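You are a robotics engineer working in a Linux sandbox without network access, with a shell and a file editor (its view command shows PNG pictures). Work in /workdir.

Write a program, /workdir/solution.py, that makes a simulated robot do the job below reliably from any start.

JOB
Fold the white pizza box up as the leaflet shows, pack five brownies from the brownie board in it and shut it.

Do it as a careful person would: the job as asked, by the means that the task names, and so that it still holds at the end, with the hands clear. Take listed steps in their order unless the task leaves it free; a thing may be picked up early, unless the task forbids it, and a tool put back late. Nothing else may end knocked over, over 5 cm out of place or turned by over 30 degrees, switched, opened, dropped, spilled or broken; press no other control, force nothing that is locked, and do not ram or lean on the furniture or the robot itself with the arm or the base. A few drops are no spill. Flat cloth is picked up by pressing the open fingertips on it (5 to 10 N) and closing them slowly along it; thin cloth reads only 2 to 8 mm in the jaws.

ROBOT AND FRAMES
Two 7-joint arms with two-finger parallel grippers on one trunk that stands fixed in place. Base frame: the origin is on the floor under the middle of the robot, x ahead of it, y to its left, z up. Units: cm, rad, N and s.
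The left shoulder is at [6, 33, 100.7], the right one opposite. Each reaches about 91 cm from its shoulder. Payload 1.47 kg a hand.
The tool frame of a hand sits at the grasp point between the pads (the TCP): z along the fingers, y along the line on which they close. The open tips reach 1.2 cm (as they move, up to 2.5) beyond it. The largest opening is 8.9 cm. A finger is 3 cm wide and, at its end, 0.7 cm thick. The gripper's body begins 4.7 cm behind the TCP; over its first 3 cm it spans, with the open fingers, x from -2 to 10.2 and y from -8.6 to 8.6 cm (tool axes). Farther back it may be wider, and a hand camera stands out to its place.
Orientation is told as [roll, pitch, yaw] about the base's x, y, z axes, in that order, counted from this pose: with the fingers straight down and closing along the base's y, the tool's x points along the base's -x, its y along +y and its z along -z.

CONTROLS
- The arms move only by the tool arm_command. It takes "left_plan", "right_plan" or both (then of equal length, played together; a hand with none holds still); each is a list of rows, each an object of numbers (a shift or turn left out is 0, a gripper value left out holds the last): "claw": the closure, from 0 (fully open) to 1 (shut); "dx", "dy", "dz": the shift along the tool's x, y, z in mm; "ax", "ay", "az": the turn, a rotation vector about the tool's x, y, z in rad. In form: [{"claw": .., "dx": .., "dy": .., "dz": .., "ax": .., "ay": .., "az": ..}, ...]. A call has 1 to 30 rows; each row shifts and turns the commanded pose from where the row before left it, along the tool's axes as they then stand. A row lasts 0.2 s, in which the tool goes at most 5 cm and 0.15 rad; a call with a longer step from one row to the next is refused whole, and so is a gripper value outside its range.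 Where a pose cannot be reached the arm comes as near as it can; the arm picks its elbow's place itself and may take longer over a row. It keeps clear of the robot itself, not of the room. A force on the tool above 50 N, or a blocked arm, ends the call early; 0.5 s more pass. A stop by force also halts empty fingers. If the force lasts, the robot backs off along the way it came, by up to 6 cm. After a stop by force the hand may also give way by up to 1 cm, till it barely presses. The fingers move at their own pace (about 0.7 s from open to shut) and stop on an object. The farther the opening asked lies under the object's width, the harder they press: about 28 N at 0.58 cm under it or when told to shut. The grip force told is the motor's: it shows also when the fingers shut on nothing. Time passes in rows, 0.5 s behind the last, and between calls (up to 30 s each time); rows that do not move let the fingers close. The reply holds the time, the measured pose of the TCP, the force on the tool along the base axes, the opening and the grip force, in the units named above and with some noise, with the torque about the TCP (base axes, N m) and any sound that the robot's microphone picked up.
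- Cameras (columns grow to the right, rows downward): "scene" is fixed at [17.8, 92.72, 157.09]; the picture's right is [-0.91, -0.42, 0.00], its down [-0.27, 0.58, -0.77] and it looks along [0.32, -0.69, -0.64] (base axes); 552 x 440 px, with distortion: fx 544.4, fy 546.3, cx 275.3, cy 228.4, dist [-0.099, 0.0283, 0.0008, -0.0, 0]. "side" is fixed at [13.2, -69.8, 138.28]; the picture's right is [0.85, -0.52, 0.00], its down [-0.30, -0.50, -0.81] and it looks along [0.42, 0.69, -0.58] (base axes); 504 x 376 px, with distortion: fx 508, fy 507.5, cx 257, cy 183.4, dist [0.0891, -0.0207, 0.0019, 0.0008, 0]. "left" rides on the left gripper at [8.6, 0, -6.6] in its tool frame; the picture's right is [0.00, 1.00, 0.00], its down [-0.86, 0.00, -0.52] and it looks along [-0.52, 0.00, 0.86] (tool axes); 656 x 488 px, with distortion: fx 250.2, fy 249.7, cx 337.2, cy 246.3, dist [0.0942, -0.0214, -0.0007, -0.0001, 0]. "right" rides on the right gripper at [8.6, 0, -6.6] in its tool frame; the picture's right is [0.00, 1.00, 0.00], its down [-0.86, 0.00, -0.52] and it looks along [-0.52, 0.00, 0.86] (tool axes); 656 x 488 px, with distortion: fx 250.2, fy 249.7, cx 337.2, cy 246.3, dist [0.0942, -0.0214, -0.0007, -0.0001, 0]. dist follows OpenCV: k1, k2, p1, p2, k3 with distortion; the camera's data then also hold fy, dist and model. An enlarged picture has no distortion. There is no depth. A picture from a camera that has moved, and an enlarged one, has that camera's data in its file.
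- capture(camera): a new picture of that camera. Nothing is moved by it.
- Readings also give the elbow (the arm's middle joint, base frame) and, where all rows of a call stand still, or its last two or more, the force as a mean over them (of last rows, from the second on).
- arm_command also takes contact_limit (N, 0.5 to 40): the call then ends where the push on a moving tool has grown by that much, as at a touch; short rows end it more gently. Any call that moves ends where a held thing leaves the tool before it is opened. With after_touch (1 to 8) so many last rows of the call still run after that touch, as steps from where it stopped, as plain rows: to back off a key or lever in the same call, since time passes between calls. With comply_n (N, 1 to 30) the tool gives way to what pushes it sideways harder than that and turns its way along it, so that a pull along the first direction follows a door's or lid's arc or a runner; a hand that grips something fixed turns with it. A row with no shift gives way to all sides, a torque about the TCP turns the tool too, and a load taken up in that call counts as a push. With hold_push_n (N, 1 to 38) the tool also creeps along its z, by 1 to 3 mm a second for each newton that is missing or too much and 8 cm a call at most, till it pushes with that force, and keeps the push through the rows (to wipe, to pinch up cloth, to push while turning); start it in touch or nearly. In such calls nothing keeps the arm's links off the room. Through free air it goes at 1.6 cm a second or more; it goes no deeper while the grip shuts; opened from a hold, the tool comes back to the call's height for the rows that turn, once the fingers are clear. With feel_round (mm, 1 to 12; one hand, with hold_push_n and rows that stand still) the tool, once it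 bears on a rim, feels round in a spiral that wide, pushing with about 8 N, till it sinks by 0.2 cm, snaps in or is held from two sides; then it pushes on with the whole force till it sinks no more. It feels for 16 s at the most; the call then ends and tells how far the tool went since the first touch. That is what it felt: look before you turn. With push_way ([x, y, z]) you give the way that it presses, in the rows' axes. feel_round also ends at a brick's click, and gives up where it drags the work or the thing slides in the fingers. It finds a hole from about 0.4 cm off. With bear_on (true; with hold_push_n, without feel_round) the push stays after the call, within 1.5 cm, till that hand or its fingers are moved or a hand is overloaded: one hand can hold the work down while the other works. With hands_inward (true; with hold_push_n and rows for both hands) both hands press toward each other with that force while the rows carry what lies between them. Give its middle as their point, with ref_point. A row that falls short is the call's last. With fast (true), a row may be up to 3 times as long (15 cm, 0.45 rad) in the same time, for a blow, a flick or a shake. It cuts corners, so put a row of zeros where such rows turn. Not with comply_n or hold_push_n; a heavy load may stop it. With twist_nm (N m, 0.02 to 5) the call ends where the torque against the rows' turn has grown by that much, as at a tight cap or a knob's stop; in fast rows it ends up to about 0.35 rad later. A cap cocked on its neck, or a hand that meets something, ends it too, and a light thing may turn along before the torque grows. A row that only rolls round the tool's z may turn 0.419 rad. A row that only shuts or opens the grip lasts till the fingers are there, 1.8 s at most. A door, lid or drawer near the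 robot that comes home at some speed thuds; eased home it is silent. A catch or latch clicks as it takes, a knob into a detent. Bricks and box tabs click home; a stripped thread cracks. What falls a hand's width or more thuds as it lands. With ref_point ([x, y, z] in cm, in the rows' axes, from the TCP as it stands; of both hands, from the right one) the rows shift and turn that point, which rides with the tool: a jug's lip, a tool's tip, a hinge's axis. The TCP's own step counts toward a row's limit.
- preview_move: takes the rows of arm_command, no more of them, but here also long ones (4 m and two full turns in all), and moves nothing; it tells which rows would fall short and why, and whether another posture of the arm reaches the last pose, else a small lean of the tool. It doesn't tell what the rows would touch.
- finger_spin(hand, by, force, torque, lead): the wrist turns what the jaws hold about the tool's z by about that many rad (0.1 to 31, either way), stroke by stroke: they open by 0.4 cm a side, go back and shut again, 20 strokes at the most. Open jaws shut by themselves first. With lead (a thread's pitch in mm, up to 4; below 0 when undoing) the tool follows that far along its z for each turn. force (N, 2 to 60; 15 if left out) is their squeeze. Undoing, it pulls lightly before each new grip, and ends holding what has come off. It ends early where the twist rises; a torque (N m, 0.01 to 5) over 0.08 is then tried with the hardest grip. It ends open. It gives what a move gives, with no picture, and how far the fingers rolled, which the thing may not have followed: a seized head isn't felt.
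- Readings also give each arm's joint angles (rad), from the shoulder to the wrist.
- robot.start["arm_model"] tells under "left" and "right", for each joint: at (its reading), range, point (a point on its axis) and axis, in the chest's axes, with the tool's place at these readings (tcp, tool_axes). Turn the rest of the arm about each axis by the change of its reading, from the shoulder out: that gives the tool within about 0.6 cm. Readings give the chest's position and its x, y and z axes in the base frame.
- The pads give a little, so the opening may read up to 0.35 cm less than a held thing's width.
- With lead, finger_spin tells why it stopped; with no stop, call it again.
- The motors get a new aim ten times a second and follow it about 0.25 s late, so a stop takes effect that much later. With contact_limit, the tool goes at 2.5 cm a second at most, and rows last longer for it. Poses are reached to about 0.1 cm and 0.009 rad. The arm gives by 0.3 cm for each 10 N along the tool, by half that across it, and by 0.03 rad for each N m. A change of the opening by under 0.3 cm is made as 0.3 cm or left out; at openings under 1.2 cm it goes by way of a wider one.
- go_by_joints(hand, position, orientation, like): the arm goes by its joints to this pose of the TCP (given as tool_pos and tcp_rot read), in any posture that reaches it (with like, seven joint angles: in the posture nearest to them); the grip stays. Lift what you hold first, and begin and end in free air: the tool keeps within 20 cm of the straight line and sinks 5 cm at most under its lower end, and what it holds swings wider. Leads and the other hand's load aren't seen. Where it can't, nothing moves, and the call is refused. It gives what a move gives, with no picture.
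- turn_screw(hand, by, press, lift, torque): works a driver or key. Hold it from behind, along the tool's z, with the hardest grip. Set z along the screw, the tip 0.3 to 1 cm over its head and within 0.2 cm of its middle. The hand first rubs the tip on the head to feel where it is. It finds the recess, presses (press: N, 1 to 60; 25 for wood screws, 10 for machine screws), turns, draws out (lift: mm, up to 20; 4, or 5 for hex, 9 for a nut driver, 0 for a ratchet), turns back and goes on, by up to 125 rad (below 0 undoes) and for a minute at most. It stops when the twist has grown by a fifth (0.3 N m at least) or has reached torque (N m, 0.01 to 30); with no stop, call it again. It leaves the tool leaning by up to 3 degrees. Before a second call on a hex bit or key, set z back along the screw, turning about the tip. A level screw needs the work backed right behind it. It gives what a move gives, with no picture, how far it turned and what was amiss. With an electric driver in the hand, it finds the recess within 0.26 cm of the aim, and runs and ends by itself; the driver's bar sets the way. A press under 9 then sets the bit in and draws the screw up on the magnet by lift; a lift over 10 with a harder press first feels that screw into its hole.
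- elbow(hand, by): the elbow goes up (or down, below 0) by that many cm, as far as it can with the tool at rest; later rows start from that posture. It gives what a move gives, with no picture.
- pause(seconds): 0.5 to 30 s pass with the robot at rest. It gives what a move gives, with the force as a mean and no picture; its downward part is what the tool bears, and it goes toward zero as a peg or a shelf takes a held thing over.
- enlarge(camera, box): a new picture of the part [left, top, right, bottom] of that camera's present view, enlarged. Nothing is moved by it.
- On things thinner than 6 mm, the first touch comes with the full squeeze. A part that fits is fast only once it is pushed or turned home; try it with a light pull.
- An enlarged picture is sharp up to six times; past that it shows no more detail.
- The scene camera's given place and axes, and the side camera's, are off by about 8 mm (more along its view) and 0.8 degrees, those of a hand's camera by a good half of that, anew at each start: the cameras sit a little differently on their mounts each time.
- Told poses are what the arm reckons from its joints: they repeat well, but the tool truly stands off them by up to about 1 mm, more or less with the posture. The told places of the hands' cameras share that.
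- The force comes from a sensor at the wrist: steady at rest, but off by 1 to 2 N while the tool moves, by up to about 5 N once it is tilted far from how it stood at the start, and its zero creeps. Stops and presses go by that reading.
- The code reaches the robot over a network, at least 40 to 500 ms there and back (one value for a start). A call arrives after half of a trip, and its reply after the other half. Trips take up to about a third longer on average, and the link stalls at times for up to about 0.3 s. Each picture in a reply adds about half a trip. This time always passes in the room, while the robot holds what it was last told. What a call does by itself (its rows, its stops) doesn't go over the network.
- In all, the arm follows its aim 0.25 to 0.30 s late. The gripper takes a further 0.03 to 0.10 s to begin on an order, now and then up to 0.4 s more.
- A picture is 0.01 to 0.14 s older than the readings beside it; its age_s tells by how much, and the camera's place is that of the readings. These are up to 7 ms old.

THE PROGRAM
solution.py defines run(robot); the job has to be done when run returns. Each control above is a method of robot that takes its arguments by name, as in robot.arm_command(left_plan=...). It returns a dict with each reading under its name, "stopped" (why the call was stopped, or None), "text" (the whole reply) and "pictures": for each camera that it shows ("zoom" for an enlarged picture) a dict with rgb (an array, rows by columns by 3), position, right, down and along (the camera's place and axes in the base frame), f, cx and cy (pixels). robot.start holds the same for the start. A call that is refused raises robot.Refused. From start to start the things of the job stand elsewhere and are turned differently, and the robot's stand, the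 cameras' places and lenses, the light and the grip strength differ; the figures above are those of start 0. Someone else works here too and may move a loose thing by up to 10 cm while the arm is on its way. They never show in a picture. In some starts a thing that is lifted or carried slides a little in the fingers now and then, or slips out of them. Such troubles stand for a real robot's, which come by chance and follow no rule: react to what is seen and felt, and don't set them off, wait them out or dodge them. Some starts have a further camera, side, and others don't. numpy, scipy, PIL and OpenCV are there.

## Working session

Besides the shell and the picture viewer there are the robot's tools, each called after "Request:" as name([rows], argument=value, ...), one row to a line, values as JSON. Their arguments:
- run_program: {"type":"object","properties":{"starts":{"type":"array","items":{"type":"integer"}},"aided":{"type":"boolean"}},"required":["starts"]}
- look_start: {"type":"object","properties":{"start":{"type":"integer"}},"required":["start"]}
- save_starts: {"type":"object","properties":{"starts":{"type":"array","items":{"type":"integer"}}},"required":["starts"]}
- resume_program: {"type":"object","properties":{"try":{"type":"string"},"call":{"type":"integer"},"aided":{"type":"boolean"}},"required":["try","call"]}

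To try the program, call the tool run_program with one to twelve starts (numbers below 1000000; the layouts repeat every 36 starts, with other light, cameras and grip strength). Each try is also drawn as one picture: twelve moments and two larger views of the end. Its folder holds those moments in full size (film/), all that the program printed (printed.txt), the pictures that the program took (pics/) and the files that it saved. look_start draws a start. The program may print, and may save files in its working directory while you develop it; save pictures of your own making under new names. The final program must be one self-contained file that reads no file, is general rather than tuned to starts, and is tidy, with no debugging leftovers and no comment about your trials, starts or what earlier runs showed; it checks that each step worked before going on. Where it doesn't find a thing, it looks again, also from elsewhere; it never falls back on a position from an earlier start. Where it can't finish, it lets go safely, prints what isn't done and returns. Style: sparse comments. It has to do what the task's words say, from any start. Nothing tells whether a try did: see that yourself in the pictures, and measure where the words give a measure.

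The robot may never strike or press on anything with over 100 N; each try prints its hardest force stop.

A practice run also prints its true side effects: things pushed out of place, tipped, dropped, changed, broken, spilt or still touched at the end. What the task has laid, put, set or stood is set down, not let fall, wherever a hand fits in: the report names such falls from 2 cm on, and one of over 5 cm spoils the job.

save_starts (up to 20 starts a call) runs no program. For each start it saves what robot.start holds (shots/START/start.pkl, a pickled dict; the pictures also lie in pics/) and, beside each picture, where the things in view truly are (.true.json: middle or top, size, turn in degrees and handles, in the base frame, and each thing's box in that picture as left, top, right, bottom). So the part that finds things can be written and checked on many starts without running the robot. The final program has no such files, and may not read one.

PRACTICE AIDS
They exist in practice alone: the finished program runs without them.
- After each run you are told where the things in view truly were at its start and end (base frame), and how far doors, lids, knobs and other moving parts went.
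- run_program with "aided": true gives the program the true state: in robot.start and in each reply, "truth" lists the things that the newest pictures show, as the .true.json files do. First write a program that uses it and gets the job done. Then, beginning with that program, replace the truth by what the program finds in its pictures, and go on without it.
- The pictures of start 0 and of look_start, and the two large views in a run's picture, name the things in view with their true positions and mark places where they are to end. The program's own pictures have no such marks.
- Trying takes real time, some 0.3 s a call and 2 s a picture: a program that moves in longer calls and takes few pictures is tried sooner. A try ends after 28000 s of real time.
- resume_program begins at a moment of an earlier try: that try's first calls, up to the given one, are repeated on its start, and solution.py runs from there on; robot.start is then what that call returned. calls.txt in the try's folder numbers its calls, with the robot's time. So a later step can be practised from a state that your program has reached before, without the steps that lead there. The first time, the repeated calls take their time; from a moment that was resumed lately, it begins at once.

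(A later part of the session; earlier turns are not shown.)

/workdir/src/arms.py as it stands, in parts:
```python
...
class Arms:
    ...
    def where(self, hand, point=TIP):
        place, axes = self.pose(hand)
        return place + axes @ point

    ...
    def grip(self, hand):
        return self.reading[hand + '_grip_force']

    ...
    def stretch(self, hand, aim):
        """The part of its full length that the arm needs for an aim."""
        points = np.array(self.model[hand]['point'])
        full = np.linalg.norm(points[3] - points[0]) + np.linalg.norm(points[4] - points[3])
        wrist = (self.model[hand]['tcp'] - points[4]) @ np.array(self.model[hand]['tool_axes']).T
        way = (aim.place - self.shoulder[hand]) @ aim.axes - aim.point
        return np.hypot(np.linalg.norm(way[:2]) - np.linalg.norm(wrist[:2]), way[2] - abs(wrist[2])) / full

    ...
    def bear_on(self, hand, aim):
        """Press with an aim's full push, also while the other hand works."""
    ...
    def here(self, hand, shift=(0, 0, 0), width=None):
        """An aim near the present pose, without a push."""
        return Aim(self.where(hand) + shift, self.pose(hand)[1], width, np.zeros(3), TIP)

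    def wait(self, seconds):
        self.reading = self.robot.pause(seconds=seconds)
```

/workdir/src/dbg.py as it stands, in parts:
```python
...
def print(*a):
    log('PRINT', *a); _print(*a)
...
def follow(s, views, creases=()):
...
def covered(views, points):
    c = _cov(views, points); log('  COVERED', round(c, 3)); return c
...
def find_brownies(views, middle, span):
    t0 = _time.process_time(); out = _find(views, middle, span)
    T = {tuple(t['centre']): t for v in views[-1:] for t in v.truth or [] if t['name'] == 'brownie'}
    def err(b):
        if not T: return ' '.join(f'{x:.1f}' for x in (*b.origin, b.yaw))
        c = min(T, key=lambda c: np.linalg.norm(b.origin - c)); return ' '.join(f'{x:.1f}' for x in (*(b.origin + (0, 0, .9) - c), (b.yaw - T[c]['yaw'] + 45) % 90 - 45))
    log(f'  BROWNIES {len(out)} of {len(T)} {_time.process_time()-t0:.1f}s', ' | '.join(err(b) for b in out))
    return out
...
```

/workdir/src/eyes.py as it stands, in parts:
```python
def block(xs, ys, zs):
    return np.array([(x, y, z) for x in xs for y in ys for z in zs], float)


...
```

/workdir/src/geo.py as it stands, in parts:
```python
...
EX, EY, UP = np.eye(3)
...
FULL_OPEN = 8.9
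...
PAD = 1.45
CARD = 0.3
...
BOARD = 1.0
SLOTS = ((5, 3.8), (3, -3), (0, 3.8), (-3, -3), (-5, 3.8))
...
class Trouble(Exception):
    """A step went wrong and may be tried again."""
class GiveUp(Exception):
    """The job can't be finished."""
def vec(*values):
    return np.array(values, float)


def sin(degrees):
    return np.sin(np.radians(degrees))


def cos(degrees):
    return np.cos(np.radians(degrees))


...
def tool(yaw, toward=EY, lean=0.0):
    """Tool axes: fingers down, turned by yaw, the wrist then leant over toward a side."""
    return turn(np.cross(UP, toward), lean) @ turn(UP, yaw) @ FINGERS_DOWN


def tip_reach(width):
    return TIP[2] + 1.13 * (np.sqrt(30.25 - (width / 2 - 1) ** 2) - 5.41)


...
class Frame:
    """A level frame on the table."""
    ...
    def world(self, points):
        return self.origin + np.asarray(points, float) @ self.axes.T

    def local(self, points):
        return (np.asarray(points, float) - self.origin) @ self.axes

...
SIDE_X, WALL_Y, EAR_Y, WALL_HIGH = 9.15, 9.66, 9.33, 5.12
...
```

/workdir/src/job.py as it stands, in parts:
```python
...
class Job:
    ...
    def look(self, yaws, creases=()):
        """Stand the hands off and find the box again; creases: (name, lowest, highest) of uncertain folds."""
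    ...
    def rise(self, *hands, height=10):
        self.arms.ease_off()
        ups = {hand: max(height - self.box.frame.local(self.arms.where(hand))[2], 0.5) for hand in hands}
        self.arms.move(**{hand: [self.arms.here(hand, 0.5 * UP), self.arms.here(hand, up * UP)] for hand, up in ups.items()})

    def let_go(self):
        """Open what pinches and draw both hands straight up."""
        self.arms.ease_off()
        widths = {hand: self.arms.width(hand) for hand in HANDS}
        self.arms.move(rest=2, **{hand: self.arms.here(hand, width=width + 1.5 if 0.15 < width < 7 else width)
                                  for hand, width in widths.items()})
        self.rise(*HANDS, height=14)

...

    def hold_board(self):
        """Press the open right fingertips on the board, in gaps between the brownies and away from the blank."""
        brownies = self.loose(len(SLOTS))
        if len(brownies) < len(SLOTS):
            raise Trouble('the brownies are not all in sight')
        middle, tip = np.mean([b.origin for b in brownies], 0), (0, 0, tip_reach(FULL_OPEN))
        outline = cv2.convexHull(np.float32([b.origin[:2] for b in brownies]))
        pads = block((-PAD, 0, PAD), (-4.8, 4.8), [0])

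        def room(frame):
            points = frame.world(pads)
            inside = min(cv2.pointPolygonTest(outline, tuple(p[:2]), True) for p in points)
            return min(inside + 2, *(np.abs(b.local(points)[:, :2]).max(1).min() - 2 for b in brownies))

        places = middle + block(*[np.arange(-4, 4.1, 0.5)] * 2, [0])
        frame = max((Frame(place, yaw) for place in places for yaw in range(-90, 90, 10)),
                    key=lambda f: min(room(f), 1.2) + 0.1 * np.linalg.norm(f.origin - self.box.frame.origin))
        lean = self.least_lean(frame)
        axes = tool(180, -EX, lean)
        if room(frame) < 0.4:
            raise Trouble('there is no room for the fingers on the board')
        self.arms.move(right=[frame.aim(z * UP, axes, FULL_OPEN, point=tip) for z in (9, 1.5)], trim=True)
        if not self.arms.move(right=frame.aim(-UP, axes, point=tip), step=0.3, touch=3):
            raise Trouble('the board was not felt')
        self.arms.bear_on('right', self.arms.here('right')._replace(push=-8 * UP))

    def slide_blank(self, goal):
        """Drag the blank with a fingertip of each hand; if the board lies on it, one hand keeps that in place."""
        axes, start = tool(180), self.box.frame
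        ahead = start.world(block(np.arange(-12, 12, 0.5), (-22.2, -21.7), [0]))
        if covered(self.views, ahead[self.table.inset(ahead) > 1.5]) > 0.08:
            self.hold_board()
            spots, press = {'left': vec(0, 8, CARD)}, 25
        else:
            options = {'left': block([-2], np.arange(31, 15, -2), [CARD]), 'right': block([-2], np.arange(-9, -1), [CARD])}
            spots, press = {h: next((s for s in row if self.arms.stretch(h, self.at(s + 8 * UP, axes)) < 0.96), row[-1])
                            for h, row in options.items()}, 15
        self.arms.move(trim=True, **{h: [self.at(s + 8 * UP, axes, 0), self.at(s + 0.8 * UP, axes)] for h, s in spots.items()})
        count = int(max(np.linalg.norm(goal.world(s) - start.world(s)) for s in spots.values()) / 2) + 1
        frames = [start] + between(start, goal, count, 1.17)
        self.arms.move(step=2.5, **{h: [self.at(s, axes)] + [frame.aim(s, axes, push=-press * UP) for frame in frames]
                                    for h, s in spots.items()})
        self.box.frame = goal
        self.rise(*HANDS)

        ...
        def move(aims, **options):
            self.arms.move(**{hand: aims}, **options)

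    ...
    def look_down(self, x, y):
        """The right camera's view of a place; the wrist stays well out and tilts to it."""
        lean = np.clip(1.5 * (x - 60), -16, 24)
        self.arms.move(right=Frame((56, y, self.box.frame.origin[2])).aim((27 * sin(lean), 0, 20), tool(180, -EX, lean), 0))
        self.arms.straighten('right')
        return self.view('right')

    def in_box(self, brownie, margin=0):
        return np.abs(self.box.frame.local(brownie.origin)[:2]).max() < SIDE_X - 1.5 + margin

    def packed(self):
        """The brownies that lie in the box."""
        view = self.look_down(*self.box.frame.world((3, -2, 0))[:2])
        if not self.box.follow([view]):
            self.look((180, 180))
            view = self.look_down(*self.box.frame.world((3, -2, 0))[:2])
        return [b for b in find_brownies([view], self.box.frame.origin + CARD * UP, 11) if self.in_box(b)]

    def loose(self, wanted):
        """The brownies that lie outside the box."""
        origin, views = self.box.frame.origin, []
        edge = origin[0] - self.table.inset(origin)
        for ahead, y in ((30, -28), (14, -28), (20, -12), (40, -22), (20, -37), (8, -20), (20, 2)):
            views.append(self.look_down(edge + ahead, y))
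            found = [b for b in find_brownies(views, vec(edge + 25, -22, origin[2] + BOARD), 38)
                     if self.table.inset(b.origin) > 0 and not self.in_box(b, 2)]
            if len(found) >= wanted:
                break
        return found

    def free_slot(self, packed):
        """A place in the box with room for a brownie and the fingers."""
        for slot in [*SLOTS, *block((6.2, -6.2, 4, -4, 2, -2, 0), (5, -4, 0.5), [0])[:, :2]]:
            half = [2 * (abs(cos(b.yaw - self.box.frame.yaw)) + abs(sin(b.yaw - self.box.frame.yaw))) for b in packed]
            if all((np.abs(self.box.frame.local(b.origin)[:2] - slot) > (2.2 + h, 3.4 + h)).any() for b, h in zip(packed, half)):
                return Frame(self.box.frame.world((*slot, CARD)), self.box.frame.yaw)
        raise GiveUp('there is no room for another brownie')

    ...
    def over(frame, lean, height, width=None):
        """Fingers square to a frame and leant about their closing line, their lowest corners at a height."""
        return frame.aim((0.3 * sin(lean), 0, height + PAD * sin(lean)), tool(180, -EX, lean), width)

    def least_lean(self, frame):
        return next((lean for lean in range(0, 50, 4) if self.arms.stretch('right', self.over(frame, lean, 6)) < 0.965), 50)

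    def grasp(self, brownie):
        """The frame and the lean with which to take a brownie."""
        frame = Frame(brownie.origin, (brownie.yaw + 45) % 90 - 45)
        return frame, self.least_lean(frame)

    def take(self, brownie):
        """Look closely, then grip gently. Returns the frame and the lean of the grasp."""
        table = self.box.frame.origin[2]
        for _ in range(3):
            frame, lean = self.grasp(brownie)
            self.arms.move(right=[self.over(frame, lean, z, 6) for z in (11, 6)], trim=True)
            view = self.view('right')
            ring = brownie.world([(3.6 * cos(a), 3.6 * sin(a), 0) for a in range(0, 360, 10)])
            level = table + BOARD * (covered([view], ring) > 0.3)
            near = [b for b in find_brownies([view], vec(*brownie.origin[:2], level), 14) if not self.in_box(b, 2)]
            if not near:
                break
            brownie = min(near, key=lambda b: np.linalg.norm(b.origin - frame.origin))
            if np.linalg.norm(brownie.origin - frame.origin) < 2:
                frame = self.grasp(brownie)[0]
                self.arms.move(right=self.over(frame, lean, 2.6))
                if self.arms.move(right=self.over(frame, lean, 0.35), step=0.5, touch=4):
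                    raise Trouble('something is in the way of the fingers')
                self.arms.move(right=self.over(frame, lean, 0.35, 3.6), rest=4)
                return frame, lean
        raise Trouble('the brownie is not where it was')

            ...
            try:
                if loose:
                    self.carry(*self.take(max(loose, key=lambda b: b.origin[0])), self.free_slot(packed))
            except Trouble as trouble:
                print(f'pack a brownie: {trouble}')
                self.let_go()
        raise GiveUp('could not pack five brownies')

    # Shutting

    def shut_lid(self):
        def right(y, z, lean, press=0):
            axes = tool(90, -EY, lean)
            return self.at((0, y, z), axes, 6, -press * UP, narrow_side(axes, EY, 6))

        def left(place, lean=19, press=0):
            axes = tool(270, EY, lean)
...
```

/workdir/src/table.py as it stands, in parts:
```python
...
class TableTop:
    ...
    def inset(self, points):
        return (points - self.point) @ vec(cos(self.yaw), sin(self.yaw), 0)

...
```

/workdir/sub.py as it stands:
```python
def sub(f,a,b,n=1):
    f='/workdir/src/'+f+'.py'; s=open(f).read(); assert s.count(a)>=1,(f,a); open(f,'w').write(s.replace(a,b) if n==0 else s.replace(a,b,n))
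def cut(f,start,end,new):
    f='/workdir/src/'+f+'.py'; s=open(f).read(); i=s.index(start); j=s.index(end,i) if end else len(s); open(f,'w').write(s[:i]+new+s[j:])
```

```bash
cd /workdir && cat > /tmp/e.py <<'E'
import sys; sys.path.insert(0,'/workdir')
from sub import *
cut('job','    def hold_board(self):','    def slide_blank','''    def hold_board(self):
        """Press the open right fingertips on the board, in gaps between the brownies and away from the blank."""
        brownies = self.loose(len(SLOTS))
        if len(brownies) < len(SLOTS):
            raise Trouble('the brownies are not all in sight')
        middle, tip = np.mean([b.origin for b in brownies], 0), (0, 0, tip_reach(FULL_OPEN))
        outline = cv2.convexHull(np.float32([b.origin[:2] for b in brownies]))
        lean = self.least_lean(Frame(middle + 3 * EX))
        pads = block((-PAD, 0, PAD), (-4.8, 4.8), [0])
        shafts = np.vstack([pads, pads - 2 * sin(lean) * EX])

        def room(frame, things):
            return min((np.abs(b.local(frame.world(shafts))[:, :2]).max(1).min() - 2 for b in things), default=9)

        def merit(frame):
            inside = min(cv2.pointPolygonTest(outline, tuple(p[:2]), True) for p in frame.world(pads))
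            return min(inside + 2, room(frame, brownies), 1.2) + 0.1 * np.linalg.norm(frame.origin - self.box.frame.origin)

        places = middle + block(*[np.arange(-4, 4.1, 0.5)] * 2, [0])
        frames = sorted((Frame(place, yaw) for place in places for yaw in range(-90, 90, 10)), key=merit, reverse=True)
        frame = next((f for f in frames if self.arms.stretch('right', self.over(f, lean, 6)) < 0.975), frames[0])
        axes = tool(180, -EX, lean)
        self.arms.move(right=[frame.aim(z * UP, axes, FULL_OPEN, point=tip) for z in (9, 3.2)], trim=True)
        if room(frame, brownies + find_brownies([self.view('right')], frame.origin, 10)) < 0.3:
            raise Trouble('there is no room for the fingers on the board')
        touched = self.arms.move(right=frame.aim(-UP, axes, point=tip), step=0.3, touch=3)
        if not touched or frame.local(self.arms.where('right', tip))[2] > 1 + PAD * sin(lean):
            raise Trouble('the board was not felt')
        self.arms.bear_on('right', self.arms.here('right')._replace(push=-8 * UP))

''')
cut('job','    def packed(self):','    def loose(','''    def packed(self, expected):
        """The brownies that lie in the box."""
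        views = []
        for spot in ((3, -2, 0), (-3, 4, 0), (8, -7, 0)):
            views.append(self.look_down(*self.box.frame.world(spot)[:2]))
            if len(views) == 1 and not self.box.follow(views):
                self.look((180, 180))
                continue
            found = [b for b in find_brownies(views, self.box.frame.origin + CARD * UP, 11) if self.in_box(b)]
            if len(found) >= expected:
                break
        return found

''')
sub('job','''if self.table.inset(b.origin) > 0 and not self.in_box(b, 2)]''','''if self.table.inset(b.origin) > 0 and not self.in_box(b, 2)
                     and all(np.linalg.norm(b.origin - place) > 2 for place in empty)]''')
sub('job','''    def loose(self, wanted):
        """The brownies that lie outside the box."""''','''    def loose(self, wanted, empty=()):
        """The brownies that lie outside the box; empty: places where a close look showed none."""''')
cut('job','    def take(self, brownie):','    # Shutting','''    def look_closely(self, brownie):
        """The brownie as the right camera shows it from close above, or None."""
        view = self.view('right')
        ring = brownie.world([(3.6 * cos(a), 3.6 * sin(a), 0) for a in range(0, 360, 10)])
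        level = self.box.frame.origin[2] + BOARD * (covered([view], ring) > 0.3)
        near = [b for b in find_brownies([view], vec(*brownie.origin[:2], level), 14) if not self.in_box(b, 2)]
        return min(near, key=lambda b: np.linalg.norm(b.origin - brownie.origin), default=None)

    def holds_brownie(self):
        """The squeeze is hardly above the reading's noise, so a low reading is taken again."""
        readings = [self.arms.grip('right')]
        while readings[0] < 1 and len(readings) < 4:
            self.arms.wait(0.5)
            readings.append(self.arms.grip('right'))
        return np.mean(readings) > 0.55

    def take(self, brownie):
        """Come down with two close looks and grip gently. Returns the frame and the lean of the grasp."""
        for _ in range(3):
            frame, lean = self.grasp(brownie)
            self.arms.move(right=self.over(frame, lean, 11, 6))
            for height, slack in ((6, 2), (2.7, 0.7)):
                self.arms.move(right=self.over(frame, lean, height), trim=True)
                brownie = self.look_closely(brownie)
                if brownie is None:
                    return None
                if np.linalg.norm(brownie.origin - frame.origin) > slack:
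                    break
                frame = self.grasp(brownie)[0]
            else:
                if self.arms.move(right=[self.over(frame, lean, z) for z in (2.3, 0.35)], step=0.4, touch=4):
                    raise Trouble('something is in the way of the fingers')
                self.arms.move(right=self.over(frame, lean, 0.35, 3.55), rest=4)
                return frame, lean
            self.rise('right')
        raise Trouble('the brownie does not lie as it seemed')

    def carry(self, source, lean, target):
        clear = WALL_HIGH + 1.4
        for aim in (self.over(source, lean, 1.5), self.over(source, lean, clear + target.origin[2] - source.origin[2]),
                    self.over(target, lean, clear), self.over(target, lean, 2.6)):
            self.arms.move(right=aim, step=3)
            if not self.holds_brownie():
                raise Trouble('the brownie is not in the fingers')
        self.arms.move(right=self.over(target, lean, 0.4), step=0.5, touch=4)
        if target.local(self.arms.where('right'))[2] > 1.5 + PAD * sin(lean):
            self.arms.move(right=[self.over(target, lean, clear), self.over(source, lean, clear), self.over(source, lean, 0.4)], step=3)
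            raise Trouble('something is in the way of the brownie')
        self.arms.move(right=self.arms.here('right', width=4.9), rest=2)
        self.arms.move(right=self.over(target, lean, 9))

    def pack(self):
        """The farthest brownie goes first and to the far side, where the hand has room to lean."""
        carried, empty = 0, []
        for _ in range(14):
            packed = self.packed(carried)
            missing = len(SLOTS) - min(carried, len(packed))
            loose = self.loose(missing, empty) if missing else []
            if not loose:
                if len(packed) >= len(SLOTS):
                    return
                if not empty:
                    break
                empty.clear()
                continue
            brownie, slot = max(loose, key=lambda b: b.origin[0]), self.free_slot(packed)
            try:
                if grasp := self.take(brownie):
                    self.carry(*grasp, slot)
                    carried += 1
                else:
                    empty.append(brownie.origin)
                    self.rise('right')
            except Trouble as trouble:
                print(f'pack a brownie: {trouble}')
                self.let_go()
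        raise GiveUp('could not pack five brownies')

''')
sub('arms','''        for _ in range(3):
            why, done''','''        for _ in range(6):
            why, done''')
E
python3 /tmp/e.py && ./M && grep -n "def shut_lid" -A3 src/job.py | head -3
```

```text
Tue Dec 29 07:43:44 2026
624:    def shut_lid(self):
625-        def right(y, z, lean, press=0):
626-            axes = tool(90, -EY, lean)
```

Request:
run_program(starts=[37,39,42,43,44,45,46,47,51,52,53,54], aided=true)

```text
start 37: the program ran to its end; ended at 692 s after 369 calls; force stops 0; side effects: none; picture: runs/073_start37/film.png
truly, at the start (base frame, cm): white pizza box middle [55.5, 6.8, 74.1], turned 14.0 degrees; brownie middle [61.2, -23.8, 75.9], turned -80.0 degrees; white pizza box inside top [55.4, 7.0, 74.3], turned 14.0 degrees; brownie middle [70.3, -25.4, 75.9], turned -77.0 degrees; brownie middle [54.6, -32.9, 75.9], turned -71.0 degrees; brownie middle [62.9, -31.0, 75.9], turned -74.0 degrees; brownie middle [52.9, -25.7, 75.9], turned -79.0 degrees; white pizza box left side middle [44.1, 4.0, 74.1], turned to 0.0 degrees (shut 90.0, open 0.0); white pizza box left back ear middle [41.2, 15.9, 74.1], turned to 0.0 degrees (shut 90.0, open 0.0); white pizza box left front ear middle [47.0, -7.9, 74.1], turned to -0.0 degrees (shut 90.0, open 0.0); white pizza box back wall middle [52.6, 18.7, 74.1], turned to -0.0 degrees (shut 90.0, open 0.0); white pizza box front wall middle [58.3, -5.1, 74.1], turned to -0.0 degrees (shut 90.0, open 0.0); white pizza box wall top middle [59.0, -7.9, 74.1], turned to -0.0 degrees (shut 90.0, open 0.0); white pizza box inner wall middle [59.7, -10.7, 74.1], turned to 0.0 degrees (shut 90.0, open 0.0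); white pizza box right side middle [66.8, 9.6, 74.1], turned to 0.0 degrees (shut 90.0, open 0.0); brownie board middle [62.0, -27.4, 74.5], turned -77.0 degrees
truly, at the end (base frame, cm): white pizza box middle [49.6, 0.9, 74.1], turned -1.0 degrees; brownie middle [54.8, 4.6, 75.2], turned -91.0 degrees; white pizza box inside top [49.6, 1.1, 74.3], turned -1.0 degrees; brownie middle [52.5, -2.1, 75.2], turned -91.0 degrees; brownie middle [49.6, 4.8, 75.2], turned -91.0 degrees; brownie middle [46.5, -2.1, 75.2], turned -91.0 degrees; brownie middle [44.7, 4.7, 75.2], turned -91.0 degrees; white pizza box wall top middle [49.5, -8.4, 79.3], turned to 81.5 degrees (shut 90.0, open 0.0); white pizza box front wall middle [49.5, -8.8, 76.7], turned to 89.5 degrees (shut 90.0, open 0.0); white pizza box right front ear middle [55.7, -8.5, 76.7], turned to 89.6 degrees (shut 90.0, open 0.0); white pizza box inner wall middle [49.5, -8.1, 76.8], turned to 97.7 degrees (shut 90.0, open 0.0); white pizza box back wall middle [49.7, 10.7, 76.7], turned to 87.7 degrees (shut 90.0, open 0.0); white pizza box lid flap middle [49.5, -7.6, 76.5], turned to 85.3 degrees (shut 90.0, open 0.0); white pizza box right back ear middle [56.0, 10.2, 76.7], turned to 89.5 degrees (shut 90.0, open 0.0); white pizza box left front ear middle [43.2, -8.4, 76.7], turned to 89.6 degrees (shut 90.0, open 0.0); white pizza box left back ear middle [43.4, 10.3, 76.7], turned to 90.3 degrees (shut 90.0, open 0.0)
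truly, parts that move: white pizza box left side turns from 90 (shut) to 0 (open) degrees: 0 at the start, 0 to 140.5 on the way, 89.6 at the end; white pizza box left back ear turns from 90 (shut) to 0 (open) degrees: 0 at the start, -12.2 to 156.8 on the way, 90.3 at the end; white pizza box left front ear turns from 90 (shut) to 0 (open) degrees: -0 at the start, -12.2 to 147.7 on the way, 89.6 at the end; white pizza box back wall turns from 90 (shut) to 0 (open) degrees: -0 at the start, -0.6 to 87.7 on the way, 87.7 at the end; white pizza box front wall turns from 90 (shut) to 0 (open) degrees: -0 at the start, -0 to 90.7 on the way, 89.5 at the end; white pizza box wall top turns from 90 (shut) to 0 (open) degrees: -0 at the start, -0 to 96.5 on the way, 81.5 at the end; white pizza box inner wall turns from 90 (shut) to 0 (open) degrees: 0 at the start, -0.1 to 108.4 on the way, 97.7 at the end; white pizza box right side turns from 90 (shut) to 0 (open) degrees: 0 at the start, 0 to 138.7 on the way, 89.6 at the end
The box is folded, holds five brownies and is shut.

start 39: the program ran to its end; ended at 699 s after 366 calls; force stops 0; side effects: none; picture: runs/073_start39/film.png
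truly, at the start (base frame, cm): white pizza box middle [52.8, 1.7, 74.2], turned -10.0 degrees; brownie middle [59.4, -22.2, 76.1], turned 103.0 degrees; white pizza box inside top [52.9, 1.9, 74.3], turned -10.0 degrees; brownie middle [67.8, -20.6, 76.1], turned 106.0 degrees; brownie middle [60.8, -29.4, 76.0], turned 97.0 degrees; brownie middle [69.2, -27.8, 76.0], turned 99.0 degrees; brownie middle [51.8, -27.4, 76.1], turned 101.0 degrees; white pizza box left side middle [41.3, 3.7, 74.2], turned to -0.0 degrees (shut 90.0, open 0.0); white pizza box left back ear middle [43.4, 15.7, 74.2], turned to 0.0 degrees (shut 90.0, open 0.0); white pizza box back wall middle [55.0, 13.7, 74.2], turned to 0.0 degrees (shut 90.0, open 0.0); white pizza box left front ear middle [39.2, -8.3, 74.2], turned to -0.0 degrees (shut 90.0, open 0.0); white pizza box front wall middle [50.7, -10.3, 74.2], turned to 0.0 degrees (shut 90.0, open 0.0); white pizza box wall top middle [50.2, -13.2, 74.2], turned to -0.0 degrees (shut 90.0, open 0.0); white pizza box right side middle [64.4, -0.3, 74.2], turned to 0.0 degrees (shut 90.0, open 0.0); white pizza box inner wall middle [49.7, -16.0, 74.2], turned to -0.0 degrees (shut 90.0, open 0.0); white pizza box right back ear middle [66.5, 11.7, 74.2], turned to 0.0 degrees (shut 90.0, open 0.0)
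truly, at the end (base frame, cm): white pizza box middle [49.5, 0.4, 74.1], turned -1.0 degrees; brownie middle [54.5, 3.9, 75.2], turned 89.0 degrees; white pizza box inside top [49.5, 0.6, 74.3], turned -1.0 degrees; brownie middle [52.3, -2.8, 75.2], turned 89.0 degrees; brownie middle [49.4, 4.1, 75.2], turned 89.0 degrees; brownie middle [46.2, -2.7, 75.2], turned 89.0 degrees; brownie middle [44.3, 4.2, 75.2], turned 89.0 degrees; white pizza box wall top middle [49.3, -9.0, 79.3], turned to 82.3 degrees (shut 90.0, open 0.0); white pizza box front wall middle [49.3, -9.3, 76.7], turned to 89.5 degrees (shut 90.0, open 0.0); white pizza box inner wall middle [49.3, -8.6, 76.8], turned to 96.9 degrees (shut 90.0, open 0.0); white pizza box right front ear middle [55.5, -9.1, 76.7], turned to 89.6 degrees (shut 90.0, open 0.0); white pizza box lid flap middle [49.3, -8.1, 76.5], turned to 85.4 degrees (shut 90.0, open 0.0); white pizza box back wall middle [49.8, 10.1, 76.7], turned to 87.7 degrees (shut 90.0, open 0.0); white pizza box right back ear middle [56.1, 9.6, 76.7], turned to 89.5 degrees (shut 90.0, open 0.0); white pizza box left front ear middle [43.1, -8.8, 76.7], turned to 89.6 degrees (shut 90.0, open 0.0); white pizza box left back ear middle [43.5, 9.9, 76.7], turned to 89.6 degrees (shut 90.0, open 0.0)
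truly, parts that move: white pizza box left side turns from 90 (shut) to 0 (open) degrees: -0 at the start, -0 to 142.1 on the way, 89.6 at the end; white pizza box left back ear turns from 90 (shut) to 0 (open) degrees: 0 at the start, -16.3 to 157.3 on the way, 89.6 at the end; white pizza box back wall turns from 90 (shut) to 0 (open) degrees: 0 at the start, -0.5 to 88.6 on the way, 87.7 at the end; white pizza box left front ear turns from 90 (shut) to 0 (open) degrees: -0 at the start, -16.4 to 147.4 on the way, 89.6 at the end; white pizza box front wall turns from 90 (shut) to 0 (open) degrees: 0 at the start, 0 to 90.6 on the way, 89.5 at the end; white pizza box wall top turns from 90 (shut) to 0 (open) degrees: -0 at the start, -0 to 97.1 on the way, 82.3 at the end; white pizza box right side turns from 90 (shut) to 0 (open) degrees: 0 at the start, 0 to 138.5 on the way, 89.8 at the end; white pizza box inner wall turns from 90 (shut) to 0 (open) degrees: -0 at the start, -0.1 to 108 on the way, 96.9 at the end
The box is folded, holds five brownies and is shut.

start 42: the program ran to its end; ended at 714 s after 372 calls; force stops 0; side effects: none; picture: runs/073_start42/film.png
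truly, at the start (base frame, cm): white pizza box middle [59.6, 1.7, 74.2], turned -17.0 degrees; brownie middle [55.3, -24.5, 75.9], turned -92.0 degrees; white pizza box inside top [59.7, 1.9, 74.3], turned -17.0 degrees; brownie middle [63.9, -27.9, 75.9], turned -88.0 degrees; brownie middle [46.8, -24.8, 75.9], turned -90.0 degrees; brownie middle [55.5, -31.9, 75.9], turned -85.0 degrees; brownie middle [47.0, -32.2, 75.9], turned -83.0 degrees; white pizza box left side middle [48.4, 5.2, 74.2], turned to -0.0 degrees (shut 90.0, open 0.0); white pizza box left back ear middle [52.1, 16.8, 74.2], turned to -0.0 degrees (shut 90.0, open 0.0); white pizza box left front ear middle [44.8, -6.5, 74.2], turned to 0.0 degrees (shut 90.0, open 0.0); white pizza box back wall middle [63.3, 13.4, 74.2], turned to -0.1 degrees (shut 90.0, open 0.0); white pizza box front wall middle [56.0, -10.0, 74.2], turned to 0.0 degrees (shut 90.0, open 0.0); white pizza box wall top middle [55.1, -12.7, 74.2], turned to 0.0 degrees (shut 90.0, open 0.0); brownie board middle [55.4, -28.2, 74.5], turned -88.0 degrees; white pizza box inner wall middle [54.3, -15.4, 74.1], turned to 0.0 degrees (shut 90.0, open 0.0); white pizza box left lid wing middle [56.7, 28.1, 74.1], turned to 0.0 degrees (shut 90.0, open 0.0)
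truly, at the end (base frame, cm): white pizza box middle [49.3, 1.0, 74.1], turned 0.0 degrees; brownie middle [54.1, 4.8, 75.2], turned -89.0 degrees; white pizza box inside top [49.3, 1.2, 74.3], turned 0.0 degrees; brownie middle [52.1, -2.0, 75.2], turned -89.0 degrees; brownie middle [49.1, 4.9, 75.2], turned -89.0 degrees; brownie middle [46.1, -2.0, 75.2], turned -90.0 degrees; brownie middle [44.1, 4.7, 75.2], turned -89.0 degrees; white pizza box wall top middle [49.4, -8.3, 79.3], turned to 83.4 degrees (shut 90.0, open 0.0); white pizza box front wall middle [49.4, -8.7, 76.7], turned to 89.5 degrees (shut 90.0, open 0.0); white pizza box inner wall middle [49.4, -8.0, 76.8], turned to 95.8 degrees (shut 90.0, open 0.0); white pizza box right front ear middle [55.6, -8.3, 76.7], turned to 89.6 degrees (shut 90.0, open 0.0); white pizza box lid flap middle [49.4, -7.5, 76.5], turned to 85.4 degrees (shut 90.0, open 0.0); white pizza box back wall middle [49.3, 10.8, 76.7], turned to 87.7 degrees (shut 90.0, open 0.0); white pizza box right back ear middle [55.6, 10.4, 76.7], turned to 89.5 degrees (shut 90.0, open 0.0); white pizza box left front ear middle [43.1, -8.3, 76.7], turned to 89.6 degrees (shut 90.0, open 0.0); white pizza box left back ear middle [43.0, 10.3, 76.7], turned to 89.6 degrees (shut 90.0, open 0.0)
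truly, parts that move: white pizza box left side turns from 90 (shut) to 0 (open) degrees: -0 at the start, -0 to 141.2 on the way, 89.6 at the end; white pizza box left back ear turns from 90 (shut) to 0 (open) degrees: -0 at the start, -13.7 to 155.1 on the way, 89.6 at the end; white pizza box left front ear turns from 90 (shut) to 0 (open) degrees: 0 at the start, -13.8 to 147.8 on the way, 89.6 at the end; white pizza box back wall turns from 90 (shut) to 0 (open) degrees: -0.1 at the start, -0.4 to 87.7 on the way, 87.7 at the end; white pizza box front wall turns from 90 (shut) to 0 (open) degrees: 0 at the start, 0 to 90.6 on the way, 89.5 at the end; white pizza box wall top turns from 90 (shut) to 0 (open) degrees: 0 at the start, 0 to 97.2 on the way, 83.4 at the end; white pizza box inner wall turns from 90 (shut) to 0 (open) degrees: 0 at the start, -0.2 to 109.2 on the way, 95.8 at the end; white pizza box left lid wing turns from 90 (shut) to 0 (open) degrees: 0 at the start, 0 to 159 on the way, 92.6 at the end
The box is folded, holds five brownies and is shut.

start 43: the program ran to its end; ended at 598 s after 356 calls; force stops 0; side effects: none; picture: runs/073_start43/film.png
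truly, at the start (base frame, cm): white pizza box middle [55.7, 7.2, 74.1], turned -14.0 degrees; brownie middle [54.1, -33.7, 75.9], turned -73.0 degrees; white pizza box inside top [55.7, 7.4, 74.3], turned -14.0 degrees; brownie middle [52.5, -26.5, 75.9], turned -80.0 degrees; brownie middle [62.4, -31.9, 75.9], turned -75.0 degrees; brownie middle [60.9, -24.7, 75.9], turned -82.0 degrees; brownie middle [69.9, -26.5, 75.9], turned -78.0 degrees; white pizza box left side middle [44.3, 10.0, 74.1], turned to 0.0 degrees (shut 90.0, open 0.0); white pizza box left back ear middle [47.2, 21.8, 74.1], turned to 0.0 degrees (shut 90.0, open 0.0); brownie board middle [61.6, -28.3, 74.5], turned -78.0 degrees; white pizza box left front ear middle [41.4, -1.9, 74.1], turned to -0.0 degrees (shut 90.0, open 0.0); white pizza box back wall middle [58.6, 19.1, 74.1], turned to -0.0 degrees (shut 90.0, open 0.0); white pizza box front wall middle [52.8, -4.7, 74.1], turned to -0.0 degrees (shut 90.0, open 0.0); white pizza box wall top middle [52.1, -7.5, 74.1], turned to -0.0 degrees (shut 90.0, open 0.0); white pizza box inner wall middle [51.5, -10.2, 74.1], turned to 0.0 degrees (shut 90.0, open 0.0); white pizza box left lid wing middle [51.0, 33.3, 74.1], turned to 0.0 degrees (shut 90.0, open 0.0)
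truly, at the end (base frame, cm): white pizza box middle [49.5, 0.8, 74.1], turned 0.0 degrees; brownie middle [54.2, 4.6, 75.2], turned -89.0 degrees; brownie middle [52.3, -2.2, 75.2], turned -90.0 degrees; brownie middle [49.2, 4.7, 75.2], turned -90.0 degrees; brownie middle [46.1, -2.2, 75.2], turned -90.0 degrees; brownie middle [44.1, 4.5, 75.2], turned -90.0 degrees; white pizza box wall top middle [49.4, -8.5, 79.3], turned to 82.1 degrees (shut 90.0, open 0.0); white pizza box front wall middle [49.4, -8.8, 76.7], turned to 89.5 degrees (shut 90.0, open 0.0); white pizza box inner wall middle [49.4, -8.1, 76.8], turned to 97.0 degrees (shut 90.0, open 0.0); white pizza box right front ear middle [55.7, -8.5, 76.7], turned to 89.6 degrees (shut 90.0, open 0.0); white pizza box lid flap middle [49.4, -7.8, 76.5], turned to 87.7 degrees (shut 90.0, open 0.0); white pizza box back wall middle [49.5, 10.5, 76.7], turned to 89.6 degrees (shut 90.0, open 0.0); white pizza box right back ear middle [55.9, 10.1, 76.7], turned to 90.1 degrees (shut 90.0, open 0.0); white pizza box left front ear middle [43.2, -8.5, 76.7], turned to 89.6 degrees (shut 90.0, open 0.0); white pizza box left back ear middle [43.2, 10.2, 76.7], turned to 89.6 degrees (shut 90.0, open 0.0); white pizza box lid middle [49.5, 1.4, 78.9], turned to 92.5 degrees (shut 90.0, open 0.0)
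truly, parts that move: white pizza box left side turns from 90 (shut) to 0 (open) degrees: 0 at the start, 0 to 142 on the way, 89.4 at the end; white pizza box left back ear turns from 90 (shut) to 0 (open) degrees: 0 at the start, -16 to 154.7 on the way, 89.6 at the end; white pizza box left front ear turns from 90 (shut) to 0 (open) degrees: -0 at the start, -16 to 147.7 on the way, 89.6 at the end; white pizza box back wall turns from 90 (shut) to 0 (open) degrees: -0 at the start, -0.4 to 89.6 on the way, 89.6 at the end; white pizza box front wall turns from 90 (shut) to 0 (open) degrees: -0 at the start, -0 to 90.7 on the way, 89.5 at the end; white pizza box wall top turns from 90 (shut) to 0 (open) degrees: -0 at the start, -0 to 97 on the way, 82.1 at the end; white pizza box inner wall turns from 90 (shut) to 0 (open) degrees: 0 at the start, -0.1 to 108.7 on the way, 97 at the end; white pizza box left lid wing turns from 90 (shut) to 0 (open) degrees: 0 at the start, 0 to 160.6 on the way, 93.4 at the end
The box is folded, holds five brownies and is shut.

start 44: the program ran to its end; ended at 818 s after 457 calls; force stops 0; side effects: none; picture: runs/073_start44/film.png
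truly, at the start (base frame, cm): white pizza box middle [57.4, 0.9, 74.1], turned 27.0 degrees; brownie middle [69.8, -30.1, 75.9], turned 106.0 degrees; white pizza box inside top [57.4, 1.1, 74.3], turned 27.0 degrees; brownie middle [52.5, -31.9, 75.9], turned 108.0 degrees; brownie middle [59.5, -25.7, 75.9], turned 111.0 degrees; brownie middle [67.5, -23.1, 75.9], turned 113.0 degrees; brownie middle [61.8, -32.8, 75.9], turned 104.0 degrees; brownie board middle [60.6, -29.3, 74.5], turned 108.0 degrees; white pizza box left front ear middle [52.7, -15.3, 74.1], turned to -0.0 degrees (shut 90.0, open 0.0); white pizza box left back ear middle [41.5, 6.4, 74.1], turned to 0.0 degrees (shut 90.0, open 0.0); white pizza box left side middle [47.0, -4.4, 74.1], turned to 0.0 degrees (shut 90.0, open 0.0); white pizza box inner wall middle [65.7, -15.0, 74.1], turned to 0.0 degrees (shut 90.0, open 0.0); white pizza box left lid wing middle [36.8, 17.6, 74.1], turned to 0.0 degrees (shut 90.0, open 0.0); white pizza box back wall middle [51.8, 11.8, 74.1], turned to -0.0 degrees (shut 90.0, open 0.0); white pizza box wall top middle [64.4, -12.5, 74.1], turned to -0.0 degrees (shut 90.0, open 0.0); white pizza box front wall middle [63.1, -9.9, 74.1], turned to -0.0 degrees (shut 90.0, open 0.0)
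truly, at the end (base frame, cm): white pizza box middle [49.3, 0.9, 74.1], turned 0.0 degrees; brownie middle [54.4, 4.6, 75.2], turned 90.0 degrees; white pizza box inside top [49.3, 1.0, 74.3], turned 0.0 degrees; brownie middle [67.1, -28.5, 75.9], turned 106.0 degrees; brownie middle [59.5, -25.7, 75.9], turned 111.0 degrees; brownie middle [67.5, -23.1, 75.9], turned 113.0 degrees; brownie middle [52.5, -31.9, 75.9], turned 108.0 degrees; white pizza box right lid wing middle [58.0, 23.8, 80.6], turned to 94.3 degrees (shut 90.0, open 0.0); brownie board middle [60.6, -29.3, 74.5], turned 108.0 degrees; white pizza box lid middle [49.5, 24.1, 78.6], turned to -1.2 degrees (shut 90.0, open 0.0); white pizza box lid flap middle [49.5, 33.6, 83.3], turned to 49.3 degrees (shut 90.0, open 0.0); white pizza box right back ear middle [55.7, 10.2, 76.7], turned to 88.6 degrees (shut 90.0, open 0.0); white pizza box left lid wing middle [40.9, 23.9, 80.6], turned to 94.2 degrees (shut 90.0, open 0.0); white pizza box right front ear middle [55.6, -8.5, 76.7], turned to 89.6 degrees (shut 90.0, open 0.0); white pizza box back wall middle [49.4, 13.0, 75.0], turned to 18.8 degrees (shut 90.0, open 0.0); white pizza box left back ear middle [43.0, 10.2, 76.8], turned to 90.0 degrees (shut 90.0, open 0.0)
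truly, parts that move: white pizza box left front ear turns from 90 (shut) to 0 (open) degrees: -0 at the start, -17.5 to 146.4 on the way, 89.6 at the end; white pizza box left back ear turns from 90 (shut) to 0 (open) degrees: 0 at the start, -17.5 to 156.1 on the way, 90 at the end; white pizza box left side turns from 90 (shut) to 0 (open) degrees: 0 at the start, 0 to 142.5 on the way, 88.9 at the end; white pizza box inner wall turns from 90 (shut) to 0 (open) degrees: 0 at the start, -0.1 to 108.1 on the way, 96.2 at the end; white pizza box left lid wing turns from 90 (shut) to 0 (open) degrees: 0 at the start, 0 to 160.5 on the way, 94.2 at the end; white pizza box back wall turns from 90 (shut) to 0 (open) degrees: -0 at the start, -0.7 to 18.8 on the way, 18.8 at the end; white pizza box wall top turns from 90 (shut) to 0 (open) degrees: -0 at the start, -0 to 96.6 on the way, 82.9 at the end; white pizza box front wall turns from 90 (shut) to 0 (open) degrees: -0 at the start, -0 to 90.6 on the way, 89.5 at the end
pack a brownie: something is in the way of the fingers
pack a brownie: something is in the way of the fingers
pack a brownie: something is in the way of the fingers
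pack a brownie: something is in the way of the fingers
pack a brownie: something is in the way of the fingers
pack a brownie: something is in the way of the fingers
pack a brownie: something is in the way of the fingers
pack a brownie: something is in the way of the fingers
pack a brownie: something is in the way of the fingers
pack a brownie: something is in the way of the fingers
pack a brownie: something is in the way of the fingers
pack a brownie: something is in the way of the fingers
pack a brownie: something is in the way of the fingers
Stopped: could not pack five brownies. Not done: pack five brownies, shut the lid

start 45: the program ran to its end; ended at 693 s after 358 calls; force stops 0; side effects: none; picture: runs/073_start45/film.png
truly, at the start (base frame, cm): white pizza box middle [55.3, 4.7, 74.1], turned 23.0 degrees; brownie middle [45.3, -33.9, 75.9], turned -174.0 degrees; white pizza box inside top [55.2, 4.9, 74.3], turned 23.0 degrees; brownie middle [49.5, -42.1, 75.9], turned -177.0 degrees; brownie middle [44.8, -25.4, 75.9], turned -171.0 degrees; brownie middle [52.2, -25.0, 75.9], turned -179.0 degrees; brownie middle [52.7, -33.4, 75.9], turned 180.0 degrees; white pizza box left side middle [44.5, 0.1, 74.1], turned to 0.0 degrees (shut 90.0, open 0.0); white pizza box left back ear middle [39.8, 11.3, 74.1], turned to 0.0 degrees (shut 90.0, open 0.0); white pizza box back wall middle [50.5, 16.0, 74.1], turned to -0.0 degrees (shut 90.0, open 0.0); white pizza box left front ear middle [49.4, -11.1, 74.1], turned to -0.0 degrees (shut 90.0, open 0.0); white pizza box front wall middle [60.1, -6.5, 74.1], turned to -0.0 degrees (shut 90.0, open 0.0); white pizza box wall top middle [61.3, -9.1, 74.1], turned to -0.0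 degrees (shut 90.0, open 0.0); brownie board middle [49.0, -33.7, 74.5], turned -177.0 degrees; white pizza box right side middle [66.1, 9.4, 74.1], turned to 0.0 degrees (shut 90.0, open 0.0); white pizza box left lid wing middle [35.9, 22.8, 74.1], turned to 0.0 degrees (shut 90.0, open 0.0)
truly, at the end (base frame, cm): white pizza box middle [48.8, 0.9, 74.1], turned -1.0 degrees; brownie middle [54.0, 4.5, 75.2], turned 179.0 degrees; white pizza box inside top [48.9, 1.1, 74.3], turned -1.0 degrees; brownie middle [51.8, -2.1, 75.2], turned 179.0 degrees; brownie middle [49.0, 4.6, 75.2], turned 179.0 degrees; brownie middle [45.9, -2.1, 75.2], turned 179.0 degrees; brownie middle [44.0, 4.8, 75.2], turned 179.0 degrees; white pizza box wall top middle [48.7, -8.5, 79.3], turned to 84.2 degrees (shut 90.0, open 0.0); white pizza box front wall middle [48.7, -8.8, 76.7], turned to 89.5 degrees (shut 90.0, open 0.0); white pizza box right front ear middle [54.9, -8.6, 76.7], turned to 89.6 degrees (shut 90.0, open 0.0); white pizza box inner wall middle [48.7, -8.1, 76.8], turned to 95.0 degrees (shut 90.0, open 0.0); white pizza box lid flap middle [48.7, -7.6, 76.5], turned to 85.3 degrees (shut 90.0, open 0.0); white pizza box back wall middle [49.0, 10.7, 76.7], turned to 87.7 degrees (shut 90.0, open 0.0); white pizza box right back ear middle [55.3, 10.1, 76.7], turned to 89.5 degrees (shut 90.0, open 0.0); white pizza box left front ear middle [42.4, -8.3, 76.7], turned to 89.6 degrees (shut 90.0, open 0.0); white pizza box left back ear middle [42.7, 10.4, 76.7], turned to 89.6 degrees (shut 90.0, open 0.0)
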